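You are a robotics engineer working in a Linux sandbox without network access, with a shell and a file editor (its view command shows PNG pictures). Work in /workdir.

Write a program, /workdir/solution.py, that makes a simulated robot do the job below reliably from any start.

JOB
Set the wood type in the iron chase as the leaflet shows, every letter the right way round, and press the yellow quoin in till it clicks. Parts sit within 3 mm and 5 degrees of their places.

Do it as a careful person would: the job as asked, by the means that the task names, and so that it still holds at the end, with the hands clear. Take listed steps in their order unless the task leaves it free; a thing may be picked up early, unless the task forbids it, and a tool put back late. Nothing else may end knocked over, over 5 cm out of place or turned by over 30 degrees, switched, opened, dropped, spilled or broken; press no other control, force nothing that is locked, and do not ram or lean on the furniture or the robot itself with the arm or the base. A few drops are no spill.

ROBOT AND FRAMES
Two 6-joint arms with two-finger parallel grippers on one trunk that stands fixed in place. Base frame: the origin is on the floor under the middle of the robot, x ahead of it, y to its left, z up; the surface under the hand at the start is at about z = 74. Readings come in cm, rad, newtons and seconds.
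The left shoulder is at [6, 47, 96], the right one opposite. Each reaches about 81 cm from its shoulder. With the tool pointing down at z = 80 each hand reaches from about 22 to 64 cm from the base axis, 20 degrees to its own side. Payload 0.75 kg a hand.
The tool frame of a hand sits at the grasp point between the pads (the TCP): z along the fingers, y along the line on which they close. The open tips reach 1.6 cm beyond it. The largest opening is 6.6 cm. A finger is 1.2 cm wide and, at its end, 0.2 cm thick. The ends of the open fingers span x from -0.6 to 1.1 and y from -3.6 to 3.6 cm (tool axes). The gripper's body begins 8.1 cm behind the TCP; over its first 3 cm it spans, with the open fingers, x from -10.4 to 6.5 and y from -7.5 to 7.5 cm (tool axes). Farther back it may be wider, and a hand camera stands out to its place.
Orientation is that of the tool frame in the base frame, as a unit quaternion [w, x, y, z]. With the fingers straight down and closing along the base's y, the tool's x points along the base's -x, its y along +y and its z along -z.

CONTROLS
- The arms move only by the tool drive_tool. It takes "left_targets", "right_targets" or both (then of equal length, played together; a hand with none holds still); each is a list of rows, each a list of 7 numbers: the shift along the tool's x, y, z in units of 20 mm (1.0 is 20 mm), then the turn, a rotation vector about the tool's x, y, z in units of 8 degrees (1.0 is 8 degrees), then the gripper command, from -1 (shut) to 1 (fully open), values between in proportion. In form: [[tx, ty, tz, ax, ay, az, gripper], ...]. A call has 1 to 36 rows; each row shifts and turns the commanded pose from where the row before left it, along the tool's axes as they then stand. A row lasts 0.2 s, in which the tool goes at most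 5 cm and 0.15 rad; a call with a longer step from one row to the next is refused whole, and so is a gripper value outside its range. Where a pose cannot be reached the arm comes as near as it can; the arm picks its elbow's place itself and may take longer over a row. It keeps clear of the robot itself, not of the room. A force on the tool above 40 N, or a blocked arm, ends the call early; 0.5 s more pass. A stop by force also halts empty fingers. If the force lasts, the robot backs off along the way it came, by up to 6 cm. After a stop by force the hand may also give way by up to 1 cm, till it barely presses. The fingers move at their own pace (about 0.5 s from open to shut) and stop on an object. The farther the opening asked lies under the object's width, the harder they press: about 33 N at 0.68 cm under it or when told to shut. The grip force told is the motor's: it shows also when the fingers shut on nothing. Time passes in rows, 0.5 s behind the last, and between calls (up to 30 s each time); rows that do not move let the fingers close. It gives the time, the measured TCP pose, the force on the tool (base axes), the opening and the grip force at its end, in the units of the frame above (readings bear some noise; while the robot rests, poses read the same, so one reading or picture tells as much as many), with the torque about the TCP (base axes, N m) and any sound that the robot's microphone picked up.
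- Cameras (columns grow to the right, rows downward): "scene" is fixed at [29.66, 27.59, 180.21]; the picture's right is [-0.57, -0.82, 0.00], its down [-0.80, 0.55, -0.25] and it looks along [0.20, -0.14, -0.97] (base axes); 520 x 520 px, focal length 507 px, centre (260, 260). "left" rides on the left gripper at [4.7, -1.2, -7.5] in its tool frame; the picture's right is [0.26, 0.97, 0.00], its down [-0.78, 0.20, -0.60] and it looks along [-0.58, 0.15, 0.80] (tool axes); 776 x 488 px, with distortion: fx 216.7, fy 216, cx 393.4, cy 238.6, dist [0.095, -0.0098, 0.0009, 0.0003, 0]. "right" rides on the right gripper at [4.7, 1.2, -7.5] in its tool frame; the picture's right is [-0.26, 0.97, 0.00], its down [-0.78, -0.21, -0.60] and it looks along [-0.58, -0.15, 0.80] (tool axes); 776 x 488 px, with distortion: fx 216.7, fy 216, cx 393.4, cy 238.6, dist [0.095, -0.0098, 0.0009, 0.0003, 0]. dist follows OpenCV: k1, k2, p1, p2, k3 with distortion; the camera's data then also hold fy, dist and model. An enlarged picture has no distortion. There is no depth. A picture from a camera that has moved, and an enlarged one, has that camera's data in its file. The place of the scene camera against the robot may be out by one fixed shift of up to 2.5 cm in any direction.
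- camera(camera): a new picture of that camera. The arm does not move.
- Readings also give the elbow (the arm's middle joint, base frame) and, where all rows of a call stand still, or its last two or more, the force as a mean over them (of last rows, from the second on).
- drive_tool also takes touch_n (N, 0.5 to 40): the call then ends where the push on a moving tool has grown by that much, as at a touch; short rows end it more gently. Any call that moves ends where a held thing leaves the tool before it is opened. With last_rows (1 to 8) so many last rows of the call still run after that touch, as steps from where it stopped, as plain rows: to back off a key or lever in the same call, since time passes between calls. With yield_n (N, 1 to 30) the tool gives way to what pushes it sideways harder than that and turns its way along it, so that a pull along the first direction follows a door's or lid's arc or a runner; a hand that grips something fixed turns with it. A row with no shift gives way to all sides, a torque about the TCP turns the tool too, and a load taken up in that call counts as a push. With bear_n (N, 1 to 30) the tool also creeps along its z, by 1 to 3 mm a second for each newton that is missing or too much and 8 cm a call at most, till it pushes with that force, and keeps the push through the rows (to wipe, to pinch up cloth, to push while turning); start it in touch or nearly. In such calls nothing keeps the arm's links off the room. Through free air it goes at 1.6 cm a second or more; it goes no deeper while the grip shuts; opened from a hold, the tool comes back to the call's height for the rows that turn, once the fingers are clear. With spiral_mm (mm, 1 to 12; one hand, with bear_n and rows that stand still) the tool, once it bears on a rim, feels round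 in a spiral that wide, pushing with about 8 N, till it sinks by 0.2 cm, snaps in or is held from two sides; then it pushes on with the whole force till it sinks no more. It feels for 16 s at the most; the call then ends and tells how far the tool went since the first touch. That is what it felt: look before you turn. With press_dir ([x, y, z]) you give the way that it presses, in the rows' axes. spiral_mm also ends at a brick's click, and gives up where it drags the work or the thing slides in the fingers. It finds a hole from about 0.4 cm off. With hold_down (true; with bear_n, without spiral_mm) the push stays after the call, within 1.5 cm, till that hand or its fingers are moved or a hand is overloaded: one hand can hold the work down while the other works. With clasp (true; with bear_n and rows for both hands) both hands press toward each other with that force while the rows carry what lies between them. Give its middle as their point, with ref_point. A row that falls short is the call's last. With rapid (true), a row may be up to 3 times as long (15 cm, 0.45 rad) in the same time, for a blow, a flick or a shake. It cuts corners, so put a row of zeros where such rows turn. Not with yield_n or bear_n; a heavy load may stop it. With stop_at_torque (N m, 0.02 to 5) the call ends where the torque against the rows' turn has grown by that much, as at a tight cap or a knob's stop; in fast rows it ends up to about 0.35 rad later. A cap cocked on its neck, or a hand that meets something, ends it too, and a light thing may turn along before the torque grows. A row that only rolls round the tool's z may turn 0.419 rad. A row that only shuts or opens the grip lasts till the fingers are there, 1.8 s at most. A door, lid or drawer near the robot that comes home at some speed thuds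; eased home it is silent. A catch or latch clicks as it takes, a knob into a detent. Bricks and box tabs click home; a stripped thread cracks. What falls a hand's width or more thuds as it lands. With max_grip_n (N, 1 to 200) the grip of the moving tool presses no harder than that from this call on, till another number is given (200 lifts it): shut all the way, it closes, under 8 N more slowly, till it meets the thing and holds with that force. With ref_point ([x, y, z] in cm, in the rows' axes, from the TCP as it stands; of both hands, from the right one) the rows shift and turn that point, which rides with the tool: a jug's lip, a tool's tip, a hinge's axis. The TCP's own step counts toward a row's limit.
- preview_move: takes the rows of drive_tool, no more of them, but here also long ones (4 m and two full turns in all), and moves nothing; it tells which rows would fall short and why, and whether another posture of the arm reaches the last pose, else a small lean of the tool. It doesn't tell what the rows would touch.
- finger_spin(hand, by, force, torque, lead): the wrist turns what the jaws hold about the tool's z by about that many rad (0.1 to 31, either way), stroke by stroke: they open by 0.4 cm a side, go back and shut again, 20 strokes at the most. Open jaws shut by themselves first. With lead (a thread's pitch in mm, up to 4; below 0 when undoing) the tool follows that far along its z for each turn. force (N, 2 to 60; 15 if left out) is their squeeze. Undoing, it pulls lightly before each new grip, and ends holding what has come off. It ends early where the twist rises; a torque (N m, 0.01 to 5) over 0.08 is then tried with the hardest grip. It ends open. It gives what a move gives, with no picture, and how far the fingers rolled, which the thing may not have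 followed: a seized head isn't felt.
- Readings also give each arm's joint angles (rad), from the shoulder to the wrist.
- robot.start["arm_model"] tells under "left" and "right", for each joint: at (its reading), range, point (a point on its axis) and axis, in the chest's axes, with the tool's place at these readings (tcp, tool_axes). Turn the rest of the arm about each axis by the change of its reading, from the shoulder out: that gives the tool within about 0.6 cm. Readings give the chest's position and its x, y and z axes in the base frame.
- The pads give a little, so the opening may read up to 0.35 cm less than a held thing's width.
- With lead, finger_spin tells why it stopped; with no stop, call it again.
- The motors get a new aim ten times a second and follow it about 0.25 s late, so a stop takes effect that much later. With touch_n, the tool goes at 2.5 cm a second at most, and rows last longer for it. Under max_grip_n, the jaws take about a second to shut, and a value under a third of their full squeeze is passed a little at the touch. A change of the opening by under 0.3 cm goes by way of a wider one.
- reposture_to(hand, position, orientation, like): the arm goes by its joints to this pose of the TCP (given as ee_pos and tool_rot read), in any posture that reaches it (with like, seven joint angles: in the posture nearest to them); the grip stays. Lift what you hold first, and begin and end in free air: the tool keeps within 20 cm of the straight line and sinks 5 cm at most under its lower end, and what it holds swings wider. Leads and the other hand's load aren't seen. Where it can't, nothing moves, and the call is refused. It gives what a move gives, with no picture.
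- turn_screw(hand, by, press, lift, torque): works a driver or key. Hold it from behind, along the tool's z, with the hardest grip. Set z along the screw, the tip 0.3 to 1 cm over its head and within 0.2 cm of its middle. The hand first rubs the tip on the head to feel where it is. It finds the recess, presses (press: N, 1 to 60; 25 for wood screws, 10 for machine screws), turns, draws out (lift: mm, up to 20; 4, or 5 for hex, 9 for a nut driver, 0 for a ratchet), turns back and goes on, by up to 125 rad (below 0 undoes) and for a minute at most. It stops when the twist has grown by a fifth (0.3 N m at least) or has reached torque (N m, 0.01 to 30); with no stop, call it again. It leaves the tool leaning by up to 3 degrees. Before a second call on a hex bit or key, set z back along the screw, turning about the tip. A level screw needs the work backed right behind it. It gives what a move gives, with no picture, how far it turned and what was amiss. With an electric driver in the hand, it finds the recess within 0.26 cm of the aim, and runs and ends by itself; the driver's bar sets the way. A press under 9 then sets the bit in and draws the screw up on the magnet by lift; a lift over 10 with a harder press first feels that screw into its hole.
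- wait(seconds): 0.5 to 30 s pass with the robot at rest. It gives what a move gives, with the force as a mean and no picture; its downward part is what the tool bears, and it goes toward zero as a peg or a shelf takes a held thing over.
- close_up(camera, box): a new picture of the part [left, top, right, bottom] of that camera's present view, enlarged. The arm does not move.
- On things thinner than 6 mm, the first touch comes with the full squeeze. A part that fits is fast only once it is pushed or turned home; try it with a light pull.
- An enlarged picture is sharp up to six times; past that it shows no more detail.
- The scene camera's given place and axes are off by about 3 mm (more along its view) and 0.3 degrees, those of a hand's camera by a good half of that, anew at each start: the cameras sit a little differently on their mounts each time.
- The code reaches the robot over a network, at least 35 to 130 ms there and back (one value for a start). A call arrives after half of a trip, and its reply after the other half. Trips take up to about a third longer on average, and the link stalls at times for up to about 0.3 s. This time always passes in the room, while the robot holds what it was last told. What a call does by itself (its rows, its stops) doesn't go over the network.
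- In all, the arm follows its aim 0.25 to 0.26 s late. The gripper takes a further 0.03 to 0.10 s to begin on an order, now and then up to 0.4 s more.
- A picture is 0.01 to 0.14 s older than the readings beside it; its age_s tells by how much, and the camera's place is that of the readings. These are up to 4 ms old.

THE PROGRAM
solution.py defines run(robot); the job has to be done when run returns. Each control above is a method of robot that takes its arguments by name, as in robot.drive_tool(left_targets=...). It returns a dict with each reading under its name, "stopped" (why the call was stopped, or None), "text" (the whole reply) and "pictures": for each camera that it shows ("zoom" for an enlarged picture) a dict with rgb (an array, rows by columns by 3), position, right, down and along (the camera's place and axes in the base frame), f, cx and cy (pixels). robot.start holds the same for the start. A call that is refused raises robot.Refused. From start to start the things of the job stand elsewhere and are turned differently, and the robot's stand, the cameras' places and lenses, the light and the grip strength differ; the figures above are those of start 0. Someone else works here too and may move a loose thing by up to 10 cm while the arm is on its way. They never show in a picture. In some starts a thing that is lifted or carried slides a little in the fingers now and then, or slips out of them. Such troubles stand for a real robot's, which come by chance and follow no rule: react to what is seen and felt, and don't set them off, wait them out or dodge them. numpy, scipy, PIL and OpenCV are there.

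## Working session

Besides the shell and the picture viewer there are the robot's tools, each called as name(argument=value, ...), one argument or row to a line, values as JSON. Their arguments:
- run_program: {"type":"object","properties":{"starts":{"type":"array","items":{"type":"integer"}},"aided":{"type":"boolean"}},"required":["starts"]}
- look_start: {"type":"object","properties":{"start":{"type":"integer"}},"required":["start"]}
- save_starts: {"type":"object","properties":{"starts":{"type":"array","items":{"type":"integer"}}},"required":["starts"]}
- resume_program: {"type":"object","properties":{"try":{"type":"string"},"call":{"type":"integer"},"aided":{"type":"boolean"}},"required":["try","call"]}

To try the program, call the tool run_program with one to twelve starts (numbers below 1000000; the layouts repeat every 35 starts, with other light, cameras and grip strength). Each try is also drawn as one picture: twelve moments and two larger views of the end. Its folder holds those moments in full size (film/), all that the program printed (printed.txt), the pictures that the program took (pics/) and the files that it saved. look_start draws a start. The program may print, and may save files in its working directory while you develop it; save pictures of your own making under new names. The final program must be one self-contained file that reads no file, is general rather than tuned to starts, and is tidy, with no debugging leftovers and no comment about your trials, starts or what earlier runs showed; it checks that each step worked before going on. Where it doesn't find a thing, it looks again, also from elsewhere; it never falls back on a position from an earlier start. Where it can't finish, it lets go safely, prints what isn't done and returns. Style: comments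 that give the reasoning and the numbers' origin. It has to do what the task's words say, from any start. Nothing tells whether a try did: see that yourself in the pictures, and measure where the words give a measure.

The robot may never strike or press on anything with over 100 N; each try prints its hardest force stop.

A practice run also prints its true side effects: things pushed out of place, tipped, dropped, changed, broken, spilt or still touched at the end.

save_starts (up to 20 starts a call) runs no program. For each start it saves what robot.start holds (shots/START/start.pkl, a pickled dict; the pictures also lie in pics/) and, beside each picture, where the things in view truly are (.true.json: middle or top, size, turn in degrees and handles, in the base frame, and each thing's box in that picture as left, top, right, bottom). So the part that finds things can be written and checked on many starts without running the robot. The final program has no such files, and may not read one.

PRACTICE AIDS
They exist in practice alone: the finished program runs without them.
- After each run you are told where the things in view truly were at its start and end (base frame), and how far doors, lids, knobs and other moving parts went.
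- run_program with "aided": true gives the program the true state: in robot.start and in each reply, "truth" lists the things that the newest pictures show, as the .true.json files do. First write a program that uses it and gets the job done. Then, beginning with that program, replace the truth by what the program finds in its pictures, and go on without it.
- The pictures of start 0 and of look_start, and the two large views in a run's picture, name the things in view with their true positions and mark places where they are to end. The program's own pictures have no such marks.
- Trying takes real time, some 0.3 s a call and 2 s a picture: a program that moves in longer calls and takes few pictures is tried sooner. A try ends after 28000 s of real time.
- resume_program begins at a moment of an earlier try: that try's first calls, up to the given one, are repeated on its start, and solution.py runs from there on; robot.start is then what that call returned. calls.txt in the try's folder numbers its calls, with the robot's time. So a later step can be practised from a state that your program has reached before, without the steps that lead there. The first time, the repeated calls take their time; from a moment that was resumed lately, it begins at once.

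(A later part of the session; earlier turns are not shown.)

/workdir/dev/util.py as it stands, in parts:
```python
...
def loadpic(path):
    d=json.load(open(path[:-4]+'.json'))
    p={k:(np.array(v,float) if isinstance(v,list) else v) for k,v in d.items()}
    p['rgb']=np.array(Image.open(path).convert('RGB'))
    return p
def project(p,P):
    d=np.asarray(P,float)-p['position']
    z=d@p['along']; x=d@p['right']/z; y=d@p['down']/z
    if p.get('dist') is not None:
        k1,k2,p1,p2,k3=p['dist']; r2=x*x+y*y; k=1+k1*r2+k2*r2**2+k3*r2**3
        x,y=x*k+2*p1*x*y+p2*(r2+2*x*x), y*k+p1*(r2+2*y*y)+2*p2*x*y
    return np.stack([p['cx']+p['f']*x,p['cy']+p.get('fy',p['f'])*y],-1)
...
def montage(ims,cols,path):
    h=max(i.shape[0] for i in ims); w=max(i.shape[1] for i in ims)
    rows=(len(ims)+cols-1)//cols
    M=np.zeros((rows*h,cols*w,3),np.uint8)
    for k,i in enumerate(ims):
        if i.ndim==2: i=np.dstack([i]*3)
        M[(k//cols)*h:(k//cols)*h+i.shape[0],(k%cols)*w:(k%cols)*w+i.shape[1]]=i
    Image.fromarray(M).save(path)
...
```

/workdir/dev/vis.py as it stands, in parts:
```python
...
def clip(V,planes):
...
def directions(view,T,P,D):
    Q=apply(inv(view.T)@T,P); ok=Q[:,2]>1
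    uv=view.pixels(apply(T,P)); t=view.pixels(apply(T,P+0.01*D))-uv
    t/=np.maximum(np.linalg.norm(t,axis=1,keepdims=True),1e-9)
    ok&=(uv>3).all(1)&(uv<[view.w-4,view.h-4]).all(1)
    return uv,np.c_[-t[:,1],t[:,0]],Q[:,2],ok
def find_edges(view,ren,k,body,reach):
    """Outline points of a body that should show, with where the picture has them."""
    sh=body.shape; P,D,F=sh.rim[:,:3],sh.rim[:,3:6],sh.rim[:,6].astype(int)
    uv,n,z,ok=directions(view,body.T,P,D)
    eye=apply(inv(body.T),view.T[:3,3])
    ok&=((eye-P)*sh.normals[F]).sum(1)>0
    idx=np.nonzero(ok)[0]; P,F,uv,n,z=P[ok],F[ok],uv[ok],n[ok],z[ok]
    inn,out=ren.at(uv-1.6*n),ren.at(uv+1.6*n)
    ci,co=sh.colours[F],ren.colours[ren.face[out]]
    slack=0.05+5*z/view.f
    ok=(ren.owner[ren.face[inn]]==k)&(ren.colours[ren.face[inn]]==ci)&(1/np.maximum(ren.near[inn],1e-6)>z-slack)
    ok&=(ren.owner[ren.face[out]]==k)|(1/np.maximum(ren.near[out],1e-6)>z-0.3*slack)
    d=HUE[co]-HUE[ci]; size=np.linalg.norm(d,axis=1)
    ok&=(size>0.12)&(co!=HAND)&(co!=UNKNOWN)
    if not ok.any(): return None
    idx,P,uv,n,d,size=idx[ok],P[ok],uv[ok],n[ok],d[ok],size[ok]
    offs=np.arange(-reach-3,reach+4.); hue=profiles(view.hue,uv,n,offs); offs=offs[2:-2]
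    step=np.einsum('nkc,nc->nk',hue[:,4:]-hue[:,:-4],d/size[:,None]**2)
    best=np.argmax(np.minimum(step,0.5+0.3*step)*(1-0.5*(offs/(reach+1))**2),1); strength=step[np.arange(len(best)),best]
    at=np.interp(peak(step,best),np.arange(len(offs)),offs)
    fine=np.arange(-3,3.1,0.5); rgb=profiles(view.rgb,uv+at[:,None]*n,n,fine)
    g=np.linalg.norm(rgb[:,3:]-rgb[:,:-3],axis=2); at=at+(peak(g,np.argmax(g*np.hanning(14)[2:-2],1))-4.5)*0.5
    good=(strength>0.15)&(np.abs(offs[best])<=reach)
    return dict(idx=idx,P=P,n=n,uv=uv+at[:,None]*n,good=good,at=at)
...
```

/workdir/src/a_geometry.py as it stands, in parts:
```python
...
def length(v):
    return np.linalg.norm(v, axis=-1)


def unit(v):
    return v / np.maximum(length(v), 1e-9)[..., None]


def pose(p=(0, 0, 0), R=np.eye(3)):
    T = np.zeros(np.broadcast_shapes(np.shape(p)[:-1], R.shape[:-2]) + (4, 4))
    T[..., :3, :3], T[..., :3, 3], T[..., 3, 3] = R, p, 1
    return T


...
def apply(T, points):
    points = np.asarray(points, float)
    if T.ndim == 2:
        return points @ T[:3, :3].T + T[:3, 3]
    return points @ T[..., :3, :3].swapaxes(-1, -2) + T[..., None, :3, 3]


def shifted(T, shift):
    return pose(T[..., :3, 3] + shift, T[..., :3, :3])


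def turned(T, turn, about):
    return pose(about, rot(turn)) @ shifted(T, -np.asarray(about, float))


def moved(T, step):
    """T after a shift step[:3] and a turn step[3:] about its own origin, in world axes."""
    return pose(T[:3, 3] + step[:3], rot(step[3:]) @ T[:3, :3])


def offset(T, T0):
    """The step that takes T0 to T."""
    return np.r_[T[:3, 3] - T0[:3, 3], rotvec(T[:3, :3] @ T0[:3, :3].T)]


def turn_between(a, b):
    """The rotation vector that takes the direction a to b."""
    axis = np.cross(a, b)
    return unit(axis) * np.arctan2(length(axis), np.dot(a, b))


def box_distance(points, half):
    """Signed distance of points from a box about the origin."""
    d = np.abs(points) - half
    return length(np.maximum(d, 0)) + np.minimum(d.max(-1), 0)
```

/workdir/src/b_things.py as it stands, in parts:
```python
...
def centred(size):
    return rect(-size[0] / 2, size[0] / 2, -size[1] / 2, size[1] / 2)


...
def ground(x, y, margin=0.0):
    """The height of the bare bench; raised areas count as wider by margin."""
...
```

View /workdir/pics/a.png

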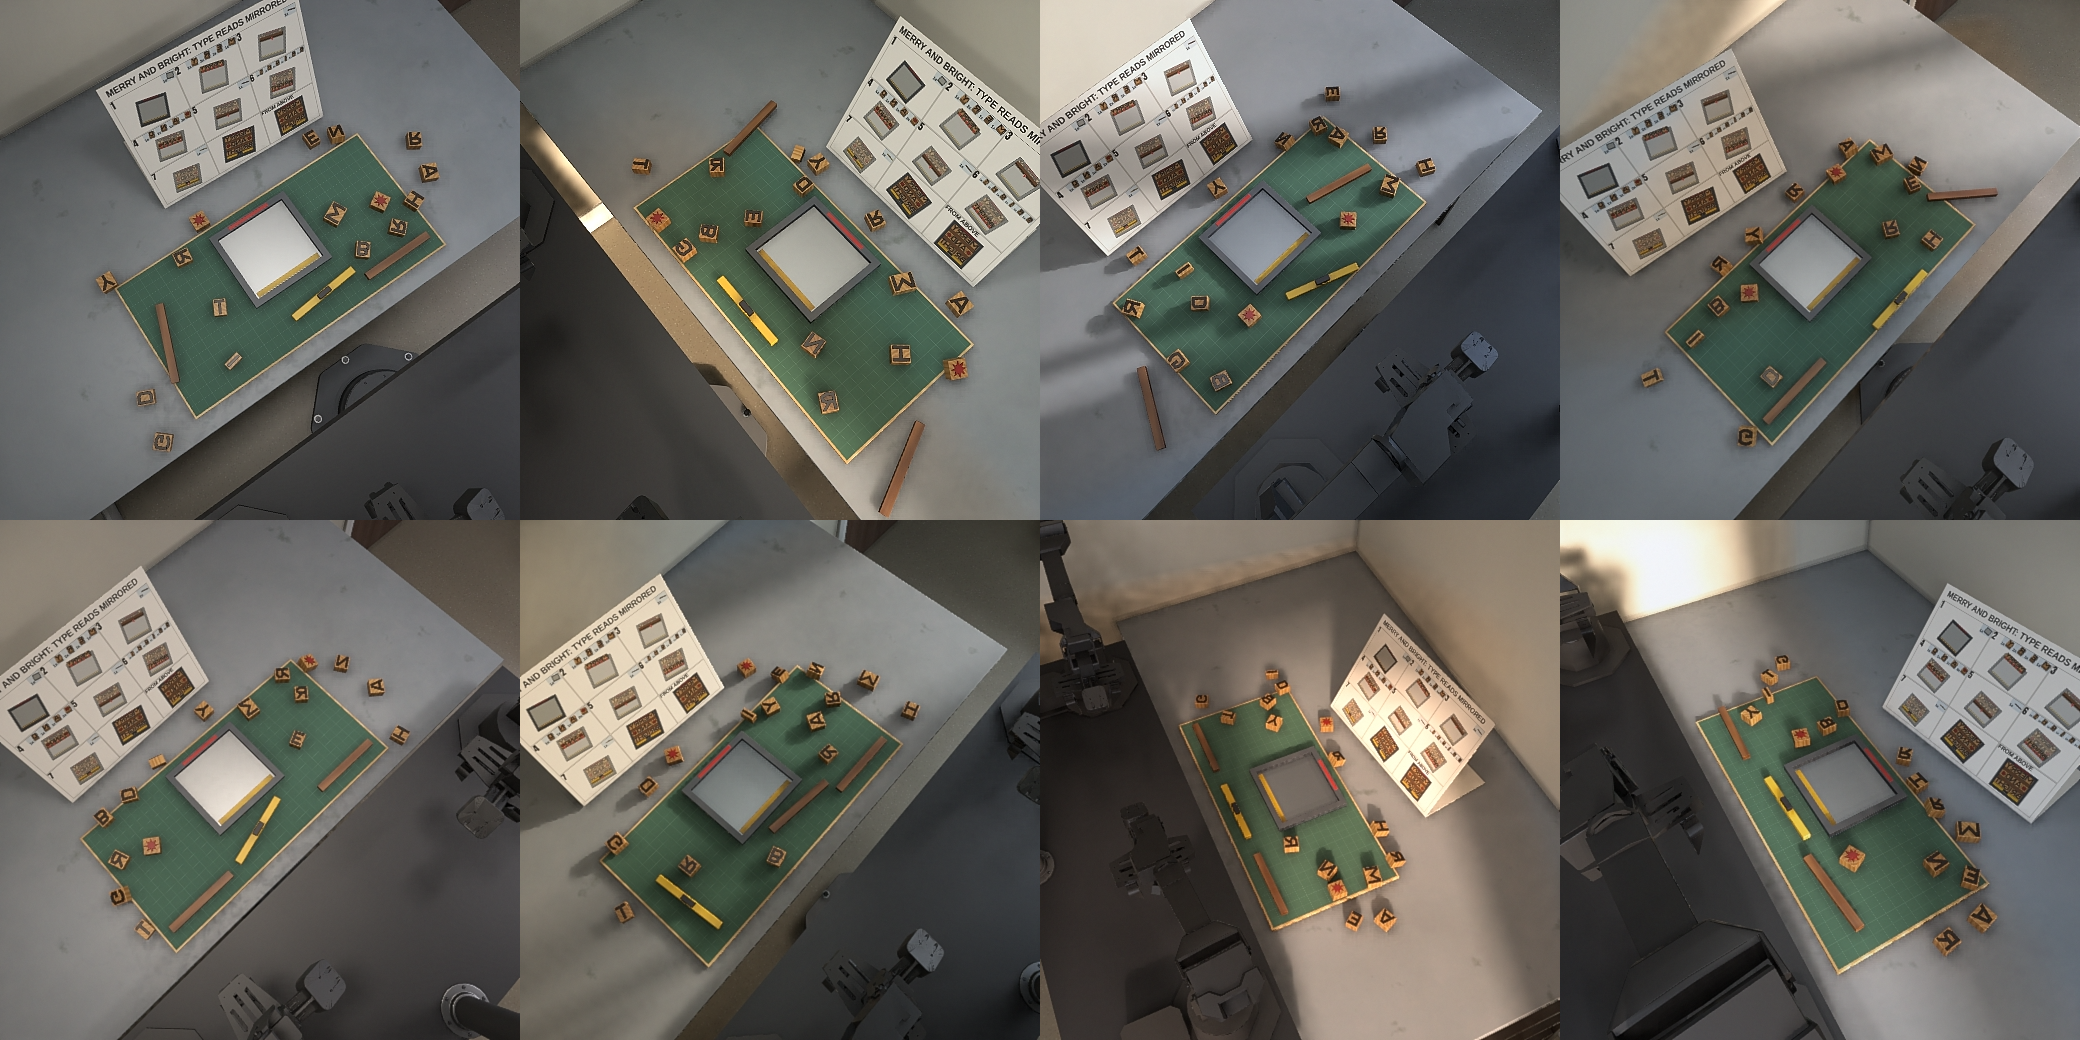

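```bash
cd /workdir; cat > src/c_vision.py <<'E'

# ======================================================================================
# Vision. The known shapes are drawn as a camera should see them, the drawn edges are
# sought in the real picture, and the poses are changed till the two agree.
# ======================================================================================

def chroma(rgb):
    """Red against green, green against blue, and a little brightness, all as logarithms:
    shade and a colour cast then add the same amount to both sides of an edge."""
    logs = np.log(np.asarray(rgb, np.float32) + 10)
    return logs @ np.array([[1, 0, 0], [-1, 1, 0.2], [0, -1, 0]], np.float32)


HUES = chroma(PALETTE)


class View:
    """A picture without distortion, and the pose T of its camera."""

    def __init__(self, rgb, f, centre, T):
        self.rgb, self.f, self.centre, self.T = rgb.astype(np.float32), f, np.array(centre), T
        self.height, self.width = rgb.shape[:2]
        self.hue = chroma(cv2.GaussianBlur(self.rgb, (0, 0), 0.7))

    @classmethod
    def of(cls, picture):
        U, _, V = np.linalg.svd(np.stack([picture[k] for k in ("right", "down", "along")], 1))
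        centre = (picture["cx"] - 0.5, picture["cy"] - 0.5)
        return cls(picture["rgb"], picture["f"], centre, pose(picture["position"], U @ V))

    def pixels(self, points):
        local = apply(inv(self.T), points)
        return self.f * local[..., :2] / np.maximum(local[..., 2:], 1e-3) + self.centre

    def shows(self, points, margin=3):
        uv = self.pixels(points)
        return (uv > margin).all(-1) & (uv < (self.width - 1 - margin, self.height - 1 - margin)).all(-1)

    def point(self, uv, z):
        """Where the ray through a pixel comes to the height z."""
        ray = self.T[:3, :3] @ np.r_[(np.array(uv) - self.centre) / self.f, 1]
        return self.T[:3, 3] + ray * (z - self.T[2, 3]) / ray[2]

    def scale(self, point):
        """Pixels for each cm at a point."""
        return self.f / max(apply(inv(self.T), point)[2], 1.0)

    def window(self, point, scale, size):
        """A square picture, size cm wide, as if the camera looked straight at a point."""
        local = apply(inv(self.T), point)
        R, f, n = rot(turn_between(EZ, local)), scale * length(local), round(size * scale)
        rays = np.dstack([*np.meshgrid(*[(np.arange(n) - (n - 1) / 2) / f] * 2), np.ones((n, n))]) @ R.T
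        rgb = cv2.GaussianBlur(self.rgb, (0, 0), max(0.35 * self.scale(point) / scale, 0.1))
        rgb = sample(rgb, self.f * rays[..., :2] / np.maximum(rays[..., 2:], 1e-3) + self.centre)
        return View(rgb, f, [(n - 1) / 2] * 2, self.T @ pose(R=R))

    def ground_map(self, image, z, step):
        """An image of this view, laid flat on the height z: rows go with x, columns with y."""
        xs, ys = np.arange(AREA[0], AREA[1], step), np.arange(AREA[2], AREA[3], step)
        points = np.dstack([*np.meshgrid(xs, ys, indexing="ij"), np.full((len(xs), len(ys)), z)])
        return np.where(self.shows(points, 0), sample(image, self.pixels(points)), 0), points


def sample(image, uv):
    return cv2.remap(image, uv.astype(np.float32), None, cv2.INTER_LINEAR, borderMode=cv2.BORDER_REPLICATE)


def clip_loop(loop, planes):
    for plane in planes:
        side = loop @ plane
        if (side < 0).any():
            kept = []
            for i in range(len(loop)):
                if (side[i - 1] < 0) != (side[i] < 0):
                    kept.append(loop[i - 1] + (loop[i] - loop[i - 1]) * side[i - 1] / (side[i - 1] - side[i]))
                if side[i] >= 0:
                    kept.append(loop[i])
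            loop = np.array(kept).reshape(-1, 3)
    return loop


def fill(image, loops, value):
    cv2.fillPoly(image, [np.round(loop * 16).astype(np.int32) for loop in loops], value, shift=4)


class Drawing:
    """For each pixel of a view: which body should show, in which colour, and one over its depth."""

    def __init__(self, view, bodies):
        w, h, f, (cx, cy) = view.width, view.height, view.f, view.centre
        self.bodies = list(bodies)
        self.owner, self.colour = np.full((h, w), -1, np.int8), np.full((h, w), UNKNOWN, np.int8)
        self.near = np.full((h, w), 1e-6, np.float32)
        planes = np.array([(f, 0, cx + 2), (-f, 0, w + 2 - cx), (0, f, cy + 2), (0, -f, h + 2 - cy)])
        xs, ys = np.float32((np.arange(w) - cx) / f), np.float32((np.arange(h) - cy) / f)
        to_camera = inv(view.T)
        for number, body in enumerate(self.bodies):
            shape, T = body.shape, to_camera @ body.T
            outside = apply(T, shape.corners) @ planes.T < 0
            if outside.all(0).any():
                continue
            normals = shape.normals @ T[:3, :3].T
            distances = (normals * apply(T, shape.anchors)).sum(1)
            for i in np.nonzero(distances < -1e-6)[0]:
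                loops = [clip_loop(apply(T, loop), planes[outside.any(0)]) for loop in shape.loops[i]]
                loops = [f * v[:, :2] / np.maximum(v[:, 2:], 1e-6) + (cx, cy) for v in loops if len(v) > 2]
                if not loops:
                    continue
                x0, y0 = np.maximum(loops[0].min(0), 0).astype(int)
                x1, y1 = np.minimum(loops[0].max(0) + 2, (w, h)).astype(int)
                if x1 <= x0 or y1 <= y0:
                    continue
                mask, box = np.zeros((y1 - y0, x1 - x0), np.uint8), np.s_[y0:y1, x0:x1]
                fill(mask, [loop - (x0, y0) for loop in loops], 1)
                a, b, c = np.float32(normals[i] / distances[i])
                near = a * xs[x0:x1] + (b * ys[y0:y1, None] + c)
                mask = (mask > 0) & (near > self.near[box])
                np.copyto(self.near[box], near, where=mask)
                np.copyto(self.owner[box], number, where=mask)
                np.copyto(self.colour[box], int(shape.colours[i]), where=mask)

    def at(self, uv):
        """Owner, colour and depth at these pixels."""
        h, w = self.owner.shape
        x, y = np.clip(np.round(uv).astype(int), 0, (w - 1, h - 1)).T
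        return self.owner[y, x], self.colour[y, x], 1 / self.near[y, x]


class Edges:
    """Points of a body, the normals of their edges in the picture, and where they were seen."""

    def __init__(self, body, points, normals, seen, found):
        self.body, self.points, self.normals, self.seen, self.found = body, points, normals, seen, found

    def misfit(self, view):
        """Distances in pixels, and how they change as the body and as the camera moves."""
        world = apply(self.body.T, self.points)
        local = apply(inv(view.T), world)
        xy = local[:, :2] / local[:, 2:]
        error = ((view.f * xy + view.centre - self.seen) * self.normals).sum(1)
        slope = view.f / local[:, 2:] * np.c_[self.normals, -(self.normals * xy).sum(1)] @ view.T[:3, :3].T
        return (error, np.c_[slope, np.cross(world - self.body.T[:3, 3], slope)],
                -np.c_[slope, np.cross(world - view.T[:3, 3], slope)])

    def matches(self, view):
        """Which points were seen where they belong: within 0.6 mm, or 1.2 pixels if that is more."""
        error, slope, _ = self.misfit(view)
        return self.found & (np.abs(error) < np.maximum(1.2, 0.06 * length(slope[:, :3])))


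def project_edges(view, points, directions):
    uv = view.pixels(points)
    along = unit(view.pixels(points + 0.01 * directions) - uv)
    return uv, np.c_[-along[:, 1], along[:, 0]], apply(inv(view.T), points)[:, 2]


def profiles(image, uv, normals, steps):
    """The picture across each edge, as a mean over three lines against its grain."""
    across = uv[:, None] + steps[:, None] * normals[:, None]
    along = 1.2 * np.c_[-normals[:, 1], normals[:, 0]][:, None]
    return (sample(image, across - along) + sample(image, across) + sample(image, across + along)) / 3


def summit(values, best):
    """The place of each row's peak near the column best, to a fraction of a column."""
    best = np.clip(best, 1, values.shape[1] - 2)
    a, b, c = (values[np.arange(len(best)), best + k] for k in (-1, 0, 1))
    return best + np.clip(0.5 * (a - c) / np.minimum(a - 2 * b + c, -1e-6), -1, 1)


def find_edges(view, drawing, body, reach):
    """Seeks the body's edges that should show a change of colour, within reach pixels."""
    shape, number = body.shape, drawing.bodies.index(body)
    if not view.shows(apply(body.T, shape.points[::10])).any():
        return None
    eye = apply(inv(body.T), view.T[:3, 3])
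    use = ((eye - shape.points) * shape.normals[shape.faces]).sum(1) > 0
    use &= view.shows(apply(body.T, shape.points))
    points, inside = shape.points[use], shape.colours[shape.faces[use]]
    uv, normals, depth = project_edges(view, apply(body.T, points), shape.directions[use] @ body.T[:3, :3].T)
    slack = 0.05 + 5 * depth / view.f
    owner, colour, drawn = drawing.at(uv - 1.6 * normals)
    use = (owner == number) & (colour == inside) & (drawn > depth - slack)
    owner, outside, drawn = drawing.at(uv + 1.6 * normals)
    use &= (owner == number) | (drawn > depth - 0.3 * slack)
    change = HUES[outside] - HUES[inside]
    use &= (length(change) > 0.12) & ((outside != HAND) | (inside == HAND)) & (outside != UNKNOWN)
    if not use.any():
        return None
    points, uv, normals, change = points[use], uv[use], normals[use], change[use]
    # The expected change of hue picks the edge, nearer ones first ...
    hue = profiles(view.hue, uv, normals, np.arange(-reach - 3, reach + 4.0))
    rise = np.einsum("nkc,nc->nk", hue[:, 4:] - hue[:, :-4], change / length(change)[:, None] ** 2)
    steps = np.arange(-reach - 1, reach + 2.0)
    best = np.argmax(np.minimum(rise, 0.5 + 0.3 * rise) * (1 - 0.5 * (steps / (reach + 1)) ** 2), 1)
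    found = (rise[np.arange(len(best)), best] > 0.15) & (np.abs(steps[best]) <= reach)
    seen = uv + (summit(rise, best) + steps[0])[:, None] * normals
    # ... and brightness, which the cameras render more sharply than hue, places it.
    rgb = profiles(view.rgb, seen, normals, np.arange(-3, 3.1, 0.5))
    rise = length(rgb[:, 3:] - rgb[:, :-3])
    seen += (summit(rise, np.argmax(rise * np.hanning(14)[2:-2], 1)) - 4.5)[:, None] * 0.5 * normals
    return Edges(body, points, normals, seen, found)


def find_grid(view, drawing, reach):
    """Seeks the mat's thin bright lines, where they lie more than 16 pixels apart."""
    uv, normals, depth = project_edges(view, *GRID)
    use = view.shows(GRID[0]) & (depth < view.f / 8)
    for step in (-reach - 3, 0, reach + 3):
        use &= drawing.at(uv + step * normals)[1] == MAT
    if not use.any():
        return None
    uv, normals = uv[use], normals[use]
    light = 5 * profiles(view.hue, uv, normals, np.arange(-reach - 3, reach + 4.0))[..., 2]
    left, right = light[:, :-4], light[:, 4:]
    ridge = light[:, 2:-2] - 0.5 * (left + right) - 0.3 * np.abs(left - right)
    best = np.argmax(ridge, 1)
    found = (ridge.max(1) > 0.02) & (np.abs(best - reach - 1) <= reach)
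    return Edges(BENCH, GRID[0][use], normals, uv + (summit(ridge, best) - reach - 1)[:, None] * normals, found)


def fit(view, bodies, freedom, reaches):
    """Moves what freedom names (bodies, and the view itself) till drawing and picture agree.
    freedom gives each one's expected error as a step. Returns for each body in sight the share
    of its edge points that match and their number, and the covariance of what was moved."""
    movers = list(freedom)
    starts = [mover.T for mover in movers]
    prior = 1 / np.concatenate([freedom[mover] for mover in movers]) ** 2
    for reach in reaches:
        drawing = Drawing(view, bodies)
        sought = [body for body in bodies if body in freedom or view in freedom and body is BENCH]
        edges = [find_edges(view, drawing, body, reach) for body in sought]
        if view in freedom and reach <= 5:
            edges.append(find_grid(view, drawing, reach))
        edges = [e for e in edges if e is not None]
        for cut in np.maximum(1.6, 1.3 * reach * 0.65 ** np.arange(4)):
            normal = np.diag(prior)
            pull = -prior * np.concatenate([offset(m.T, T) for m, T in zip(movers, starts)])
            for e in edges:
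                error, by_body, by_camera = e.misfit(view)
                # Neighbouring points err alike, so each counts as if it were 1.5 pixels out.
                weight = e.found * np.clip(1 - (error / cut) ** 2, 0, None) ** 2 / 1.5 ** 2
                moving = [(movers.index(m), J) for m, J in ((e.body, by_body), (view, by_camera)) if m in freedom]
                columns = np.concatenate([6 * k + np.arange(6) for k, _ in moving])
                J = np.hstack([J for _, J in moving])
                normal[np.ix_(columns, columns)] += J.T @ (J * weight[:, None])
                pull[columns] -= J.T @ (weight * error)
            for mover, step in zip(movers, np.linalg.solve(normal, pull).reshape(-1, 6)):
                mover.T = moved(mover.T, step)
    matches = {}
    for e in edges:
        matches[e.body] = np.r_[matches.get(e.body, []), e.matches(view)]
    covariance = np.linalg.inv(normal)
    return ({body: (m.mean(), len(m)) for body, m in matches.items()},
            {m: covariance[6 * k:6 * k + 6, 6 * k:6 * k + 6] for k, m in enumerate(movers)})


def freedom_of(shift, turn, flat=False):
    """Expected errors of a pose in cm and degrees; a flat thing only slides and spins."""
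    if flat:
        return np.array([shift, shift, 0.003, 1e-3, 1e-3, turn * DEG])
    return np.array([shift] * 3 + [turn * DEG] * 3)


def aim_view(view, bodies, degrees):
    """Turns a view whose pose may be several degrees out onto the drawing, by comparing
    small copies of the two at every shift and at several rolls."""
    small = View(cv2.resize(view.rgb, None, fx=0.25, fy=0.25, interpolation=cv2.INTER_AREA),
                 view.f / 4, (view.centre - 1.5) / 4, view.T)
    border = int(np.tan(degrees * DEG) * small.f * 1.3) + 1
    best, hands = (-np.inf, view.T), None

    def detail(hue):
        return (hue - cv2.GaussianBlur(hue, (0, 0), 5)) * ~hands[..., None]

    for roll in np.arange(-degrees, degrees + 0.1, 2.0) * DEG:
        small.T = view.T @ pose(R=rot(roll * EZ))
        colour = Drawing(small, bodies).colour
        if hands is None:
            hands = cv2.dilate(np.uint8(colour == HAND), np.ones((5, 5), np.uint8)) > 0
            seen = cv2.copyMakeBorder(detail(small.hue), *[border] * 4, cv2.BORDER_CONSTANT)
        score = cv2.matchTemplate(seen, detail(cv2.GaussianBlur(HUES[colour], (0, 0), 1)), cv2.TM_CCORR)
        down, right = (np.array(np.unravel_index(score.argmax(), score.shape)) - border) / small.f
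        if score.max() > best[0]:
            best = (score.max(), small.T @ pose(R=rot((0.85 * down, -0.85 * right, 0))))
    view.T = best[1]

E
cat > src/d_search.py <<'E'

# ======================================================================================
# Finding parts whose place isn't known.
# ======================================================================================

AREA = (-26, 22, -62, 62)   # the table from its near edge to the leaflet, as far as the arms reach
WARM = (RIM, YELLOW, WOOD, BROWN)


class Part(Body):
    def __init__(self, kind, T):
        super().__init__(kind.shape, T)
        self.kind, self.flat, self.score = kind, False, 0.0
        self.place = None       # set once it has been laid at a place

    @property
    def middle(self):
        return self.T[:3, 3]

    def distance(self, points, T=None):
        local = apply(inv(self.T if T is None else T), points)
        return np.min([box_distance(local - middle, half) for middle, half in self.kind.boxes], 0)


def warmth(view, drawing, neighbourhood=None):
    """For each pixel, from 1 if it is coloured like wood or the quoin and nothing known accounts for
    that, to -1 if it isn't so coloured. Sunlight and shade tint things as much as half the
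    difference between wood and table, so the tint of the bare ground nearby is taken off."""
    tint = (view.hue - HUES[drawing.colour])[..., :2]
    bare = np.isin(drawing.colour, (TABLE, MAT, IRON, BED))
    usual = np.median(tint[bare], 0) if bare.any() else np.zeros(2)
    if neighbourhood:
        coded = np.uint8(np.clip(128 + 150 * np.where(bare[..., None], tint, usual), 0, 255))
        usual = (np.dstack([cv2.medianBlur(coded[..., k].copy(), neighbourhood | 1) for k in (0, 1)]) - 128.0) / 150
    red, yellow = np.moveaxis(view.hue[..., :2] - usual, -1, 0)
    # The two add up to about 0.8 for wood (0.5 in glare) and to 0.1 at most for ink, mat and table;
    # red is far larger than yellow only in the stars.
    warm = np.clip((red + yellow - 0.33) / 0.15, -1, 1)
    warm = np.minimum(warm, np.clip((0.45 - red + yellow) / 0.15, -1, 1))
    known = cv2.dilate(np.uint8(np.isin(drawing.colour, WARM + (RED, INK))), np.ones((3, 3), np.uint8)) > 0
    hidden = drawing.colour == HAND
    return np.float32(np.where(hidden, 0, np.where(known, np.minimum(warm, 0), warm)))


def stencils(view, kind, poses):
    """For each pose, the pixels in which the part would show its body's colour."""
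    masks = np.zeros((len(poses), view.height, view.width), np.uint8)
    box = view.pixels(apply(poses, SIGNS * kind.half))
    marks = [view.pixels(apply(poses, np.c_[loop, np.full(len(loop), kind.corners[:, 2].max())]))
             for loop in kind.marks]
    facing = ((view.T[:3, 3] - poses[:, :3, 3]) * poses[:, :3, 2]).sum(1) > kind.half[2]
    for k, mask in enumerate(masks):
        fill(mask, [cv2.convexHull(np.float32(box[k]))], 1)
        if marks and facing[k]:
            fill(mask, [loop[k] for loop in marks], 0)
    return masks


def let_rest(part, eye, others):
    """Slides a part along the line of sight, which one picture tells worst, till it rests."""
    for _ in range(2):
        corners = apply(part.T, part.kind.corners)
        lowest = corners[corners[:, 2].argmin()]
        floor = ground(*part.middle[:2], 0.3) if part.flat else ground(*lowest[:2], -0.3)
        for other in others:
            top = apply(other.T, other.kind.corners)[:, 2].max()
            if part.flat and other.distance(np.r_[part.middle[:2], other.middle[2]]) < 0 < lowest[2] + 0.8 - top:
                floor = max(floor, top)
        ray = part.middle - eye
        part.T = shifted(part.T, ray * (floor - lowest[2]) / ray[2])


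def tilt_of(T):
    """The turn that would lay a part flat on the face that it is nearest to lying on."""
    axis = np.abs(T[2, :3]).argmax()
    return turn_between(T[:3, axis] * np.sign(T[2, axis]), EZ)


def refine(view, part, known, reaches):
    """Fits a part that is roughly in place, first freely, then as lying flat if it nearly does."""
    bodies, others = known + [part], [body for body in known if isinstance(body, Part)]
    part.flat = length(tilt_of(part.T)) < DEG
    let_rest(part, view.T[:3, 3], others)
    matches, _ = fit(view, bodies, {part: freedom_of(0.4, 12)}, reaches)
    # The slightest lean is that of a strip with one end up on the board: 3 degrees along it.
    tilt = tilt_of(part.T)
    part.flat = length(tilt) < 6 * DEG and not (part.kind.long and abs(part.T[2, 1]) > 2.2 * DEG)
    if part.flat:
        part.T = turned(part.T, tilt, part.middle)
    let_rest(part, view.T[:3, 3], others)
    freedom = freedom_of(0.3, 5, True) if part.flat else freedom_of(0.1, 5) * (1, 1, 0.3, 1, 1, 1)
    matches, _ = fit(view, bodies, {part: freedom}, reaches[-1:])
    return matches.get(part, (0, 0))[0]


def coverage(view, warm, part):
    """How much unexplained colour a part would account for, in square cm, less what it would
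    add wrongly; and that as a share of its own area."""
    mask = stencils(view, part.kind, part.T[None])[0] > 0
    gain = warm[mask].sum()
    return gain / view.scale(part.middle) ** 2, gain / max(np.abs(warm[mask]).sum(), 1)


def spins(turns, step, span=360):
    return np.array([rot(EZ * a * DEG) @ rot(turn) for turn in turns for a in np.arange(0, span, step)])


UPRIGHT = [np.zeros(3)]
ON_SIDE = [EX * np.pi / 2, EX * -np.pi / 2, EY * np.pi / 2, EY * -np.pi / 2, EY * np.pi]
# Blocks that lie on the board's edge lean by up to 30 degrees; the fit makes up for 12.
LEANS = [rot(EZ * a * DEG) @ EX * 21 * DEG for a in range(0, 360, 45)]


def match_block(view, spot, known, kinds, turns, leans):
    """The part of these kinds that best explains the picture near a spot."""
    scale, size, slide = 7, 7.2, 11     # pixels to the cm, window in cm, and pixels searched each way
    window, wide = view.window(spot, scale, size), view.window(spot, scale, size + 2 * slide / scale)
    warm = warmth(wide, Drawing(wide, known))
    patches = np.lib.stride_tricks.sliding_window_view(warm, window.rgb.shape[:2])
    patches = patches.reshape(-1, window.width ** 2)
    guesses = []
    for kind in kinds:
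        upright = spins(turns, 10, 360 / kind.fold if turns is UPRIGHT else 360)
        poses = pose(spot, np.concatenate([rot(lean) @ upright for lean in leans]))
        scores = np.float32(stencils(window, kind, poses).reshape(len(poses), -1)) @ patches.T
        for k in np.argsort(-scores.max(1))[:1 if turns is UPRIGHT else 8]:
            down, right = (np.array(divmod(scores[k].argmax(), 2 * slide + 1)) - slide) / scale
            guesses.append((scores[k].max(), kind, shifted(poses[k], window.T[:3, :3] @ (right, down, 0))))
    guesses.sort(key=lambda guess: -guess[0])
    close = view.window(spot, 18, 12)
    warm, parts = warmth(close, Drawing(close, known)), []
    for score, kind, T in guesses[:3 if turns is UPRIGHT else 10]:
        if score > max(0.75 * guesses[0][0], 2 * scale ** 2):
            part = Part(kind, T)
            part.match = refine(close, part, known, (6, 4, 3))
            gain, part.purity = coverage(close, warm, part)
            part.score = gain * part.match
            parts.append(part)
    return max(parts, key=lambda part: part.score, default=None)


def match_bar(view, T, kind, known):
    """The strip or quoin that best explains the picture near a rough pose."""
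    close = view.window(T[:3, 3], 18, 24)
    warm, parts = warmth(close, Drawing(close, known), 150), []
    for roll in (0, 90, -90, 180) if kind.marks else (0, 90):
        part = Part(kind, T @ pose(R=rot(EY * roll * DEG)))
        part.match = refine(close, part, known, (14, 8, 4, 3))
        gain, part.purity = coverage(close, warm, part)
        part.score = gain * part.match
        parts.append(part)
    return max(parts, key=lambda part: part.score)


def bar_spots(view, known, kind):
    """Rough poses of long bars of a kind's colour, the likeliest first."""
    step, drawing = 0.25, Drawing(view, known)
    warm = warmth(view, drawing, round(12 * view.scale(np.zeros(3))))
    yellow = view.hue[..., 1] - view.hue[..., 0] - np.median(view.hue[..., 1] - view.hue[..., 0]) > 0.35
    warm = np.where(yellow == (kind.colour == YELLOW), warm, np.minimum(warm, 0))
    warm, points = view.ground_map(warm, 0.6, step)
    scores, angles = [], np.arange(0, 180, 3) * DEG
    for angle in angles:
        # A bar is warm all along and has cold ground on both sides, unlike a chain of blocks.
        kernel = np.zeros((81, 81), np.float32)
        for width, value in ((5.0, -0.3), (2.8, 0), (1.5, 1)):
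            outline = np.array(centred((width, 2 * kind.half[1]))) @ rot(EZ * angle)[:2, :2].T
            fill(kernel, [outline[:, ::-1] / step + 40], value)
        scores.append(cv2.filter2D(warm, -1, kernel / np.abs(kernel).sum(), borderType=cv2.BORDER_CONSTANT))
    best, which = np.max(scores, 0), np.argmax(scores, 0)
    return [pose(points[k], rot(EZ * angles[which[k]])) for k in peaks(best, 0.4, 3 / step)[:4]]


def block_spots(view, known):
    """Middles of patches of unexplained wood colour, the largest first."""
    step = 0.25
    warm = warmth(view, Drawing(view, known), round(12 * view.scale(np.zeros(3))))
    warm, points = view.ground_map(np.clip(warm + 0.5, 0, 1), 1.0, step)
    amount = cv2.GaussianBlur(warm, (0, 0), 1.1 / step)
    return [points[k] for k in peaks(amount, 0.15, 1.2 / step)]


def peaks(image, least, radius):
    highest = cv2.dilate(image, np.ones((2 * int(radius) + 1,) * 2, np.uint8))
    return sorted(zip(*np.nonzero((image >= highest) & (image > least))), key=lambda k: -image[k])

E
cat > build.sh <<'E'
#!/bin/bash
cd /workdir; cat src/[a-z]_*.py > dev/sol.py
E
chmod +x build.sh; ./build.sh
cat > dev/du.py <<'E'
import sys; sys.path.insert(0,'/workdir/dev')
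from sol import *
from util import loadpic, montage, start
import glob, json, pickle, time
from PIL import Image
np.set_printoptions(precision=2,suppress=True,linewidth=200)
def overlay(v,bodies,zoom=1,edges=True):
    big=View(cv2.resize(v.rgb,None,fx=zoom,fy=zoom),v.f*zoom,(v.centre+.5)*zoom-.5,v.T) if zoom!=1 else v
    d=Drawing(big,bodies); im=np.clip(big.rgb,0,255).astype(np.uint8); c=d.colour.astype(int)+20*d.owner.astype(int)
    e=(c!=np.roll(c,1,0))|(c!=np.roll(c,1,1)); im[e]=(im[e]*0.4+np.array([0,150,150])).astype(np.uint8)
    return im
def truth(s): return json.load(open(f'/workdir/shots/{s%35}/pics/000_scene.true.json'))['things']
E
cat > dev/t1.py <<'E'
from du import *
p,Ts=pickle.load(open('dev/static3.pkl','rb')); S=(0,4,5,15,20,24,26,29)
res={}
for s,(Tc,Tb) in zip(S,Ts):
    if len(sys.argv)>1 and str(s) not in sys.argv[1:]: continue
    t0=time.time(); T=inv(Tb)@Tc
    plain=View.of(loadpic(sorted(glob.glob(f'runs/008_start{s}/pics/*scene.png'))[1])); plain.T=T
    tiles=[View.of(q) for q in map(loadpic,sorted(glob.glob(f'runs/008_start{s}/pics/*zoom.png'))) if q['position'][2]>140]
    for v in tiles: v.T=T
    def tile(p): return min(tiles,key=lambda v:np.abs(v.pixels(p)-260).max())
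    known=[BENCH]; out=[]
    for name in ('quoin','strip'):
        for G in bar_spots(plain,known,KINDS[name]):
            b=match_bar(tile(G[:3,3]),G,KINDS[name],known); ok=b.match>.55 and b.purity>.6; out.append((b,ok))
            if ok: known.append(b)
    tried=[]
    while True:
        sp=[x for x in block_spots(plain,known) if all(length(x-y)>1.0 for y in tried)]
        if not sp: break
        for x in sp:
            if any(length((x-b.middle)[:2])<1.5 for b in known[1:]): tried.append(x); continue
            tried.append(x); ks=[KINDS[k] for k in LETTERS]
            b=match_block(tile(x),x,known,ks,UPRIGHT,UPRIGHT)
            if b and not (b.match>.8 and b.purity>.8):
                c=match_block(tile(x),x,known,ks,UPRIGHT,LEANS)
                if c and c.score>b.score: b=c
            if b:
                ok=b.match>.6 and b.purity>.6; out.append((b,ok))
                if ok: known.append(b)
    print(s,len(known)-1,len(tried),'%.0fs'%(time.time()-t0),' '.join('%s%s:%d/%d/%.0f%s'%('' if ok else '!',b.kind.name[:2],b.match*100,b.purity*100,b.score,'' if b.flat else '~%d'%(length(tilt_of(b.T))/DEG)) for b,ok in out))
    res[s]=(T,[(b.kind.name,b.T,b.flat) for b in known[1:]])
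pickle.dump(res,open('dev/parts.pkl','wb'))
E
OMP_NUM_THREADS=1 python dev/t1.py 0 26
```

```text
0 17 26 10s qu:100/74/18~4 st:77/76/16~16 st:91/98/21~19 A:82/83/8 N:69/87/6~17 Y:85/88/8 *:92/90/9 R:80/78/5 M:79/89/7 !Y:35/65/2~27 E:71/75/4 R:90/83/5 *:91/87/8 R:81/76/5 H:76/85/4~8 !T:66/30/2~21 G:80/72/4 D:96/82/4 B:73/74/3 !T:38/44/1
26 19 29 13s qu:91/71/16 !qu:16/-8/-0~9 st:98/92/26 st:100/86/22 !st:12/-7/-0~9 Y:85/98/10 N:87/92/7 A:89/94/9 B:73/90/6 T:74/80/6~13 M:77/88/7 H:63/94/6~20 G:79/86/6 R:90/96/7 R:67/96/6~22 *:95/95/10 *:81/89/8 I:80/90/5 R:74/89/5~22 E:81/90/5 D:82/90/6
```

```bash
cd /workdir; OMP_NUM_THREADS=1 python dev/t1.py; cat > dev/t2.py <<'E'
from du import *
res=pickle.load(open('dev/parts.pkl','rb')); ims=[]; q=[]
for s in (0,26,24):
    T,L=res[s]; tiles=[View.of(q) for q in map(loadpic,sorted(glob.glob(f'runs/008_start{s}/pics/*zoom.png'))) if q['position'][2]>140]
    for v in tiles: v.T=T
    def tile(p): return min(tiles,key=lambda v:np.abs(v.pixels(p)-260).max())
    P=[Part(KINDS[k],X) for k,X,f in L]
    for b in P:
        if b.kind.name in 'HT': ims.append(overlay(tile(b.middle).window(b.middle,40,6),[BENCH]+P))
        if b.kind.name=='quoin': q.append(overlay(tile(b.middle).window(b.middle,27,18),[BENCH]+P))
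montage(ims,6,'pics/b.png'); montage(q+[np.array(Image.open('pics/b.png'))[:,i*486:(i+1)*486] for i in range(3)],3,'pics/a.png'); Image.open('pics/a.png').crop((0,0,1458,730)).save('pics/a.png')
E
python dev/t2.py
```

```text
0 17 26 10s qu:100/74/18~4 st:77/76/16~16 st:91/98/21~19 A:82/83/8 N:69/87/6~17 Y:85/88/8 *:92/90/9 R:80/78/5 M:79/89/7 !Y:35/65/2~27 E:71/75/4 R:90/83/5 *:91/87/8 R:81/76/5 H:76/85/4~8 !T:66/30/2~21 G:80/72/4 D:96/82/4 B:73/74/3 !T:38/44/1
4 15 28 10s qu:97/72/19 st:93/89/25 st:93/94/23~11 Y:72/88/7 A:82/86/7 M:76/85/7 !T:59/67/4~11 !H:59/64/3 D:72/89/5 R:82/85/5 *:88/97/9 E:88/80/5 !I:47/35/1~21 N:73/79/4 !I:36/97/2~25 G:75/85/5 B:75/81/4 *:84/84/7~21 N:95/84/4
5 17 27 10s qu:74/100/17~7 st:75/85/19~10 st:89/90/24~13 M:79/91/8 Y:68/85/6 !M:23/66/2~20 !H:50/87/4 *:92/93/8 A:84/91/8 R:88/77/5 T:76/62/5~14 R:83/88/5 E:91/81/6 N:74/90/6~22 *:89/87/8 R:72/85/5 D:87/85/5 I:76/73/4~7 G:83/93/4 !T:33/53/1~5
15 18 24 11s qu:92/71/15~2 st:91/77/18 st:96/71/21~13 Y:74/91/8~14 A:65/93/6~16 *:96/87/8 M:64/75/6 N:63/83/4 G:87/94/6~11 R:71/79/4 R:81/87/5~16 E:75/80/5 !T:65/49/3~13 H:65/91/5 *:89/89/8 B:87/92/5 R:82/78/4 I:96/94/5 D:94/89/4 !M:33/55/2~23
20 15 29 13s qu:100/76/20~3 st:95/89/24 st:74/72/13~5 M:77/85/8 !*:42/75/4 Y:79/85/7 *:91/82/8 Y:71/63/5~26 !H:55/79/4~14 *:84/88/9~19 R:79/79/5 R:78/75/4 R:94/88/5 !D:54/87/3~19 E:82/78/4 !I:51/76/3~25 T:70/62/3~20 B:85/68/3 D:87/67/4 !H:36/77/3~19 !Y:36/66/3~23 !Y:27/73/2~13
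24 19 27 10s qu:79/76/16~24 st:78/86/16 st:96/91/21~14 M:80/86/9 A:75/88/7 Y:80/89/8 R:80/85/5 N:80/81/5~12 N:70/88/5~23 D:64/81/4 E:76/91/5~23 R:73/85/5 *:81/84/8 I:64/79/3~14 G:81/84/5 *:88/87/8 R:90/91/4 I:81/86/4 B:78/64/2
26 19 29 10s qu:91/71/16 !qu:16/-8/-0~9 st:98/92/26 st:100/86/22 !st:12/-7/-0~9 Y:85/98/10 N:87/92/7 A:89/94/9 B:73/90/6 T:74/80/6~13 M:77/88/7 H:63/94/6~20 G:79/86/6 R:90/96/7 R:67/96/6~22 *:95/95/10 *:81/89/8 I:80/90/5 R:74/89/5~22 E:81/90/5 D:82/90/6
29 16 27 12s !qu:57/37/5~7 st:96/94/28 st:97/87/20 !st:15/27/1~9 !st:13/12/1 Y:74/95/9 M:87/90/10 !T:54/82/5~19 B:69/87/6 D:62/88/5~6 *:86/90/9 !H:49/87/4 A:86/92/8 N:89/89/7 E:84/91/5 H:77/78/5~7 *:90/95/10 D:66/80/4~19 R:82/88/5 !I:28/99/1~19 !I:37/71/2~25 D:77/81/4 I:90/85/4
```

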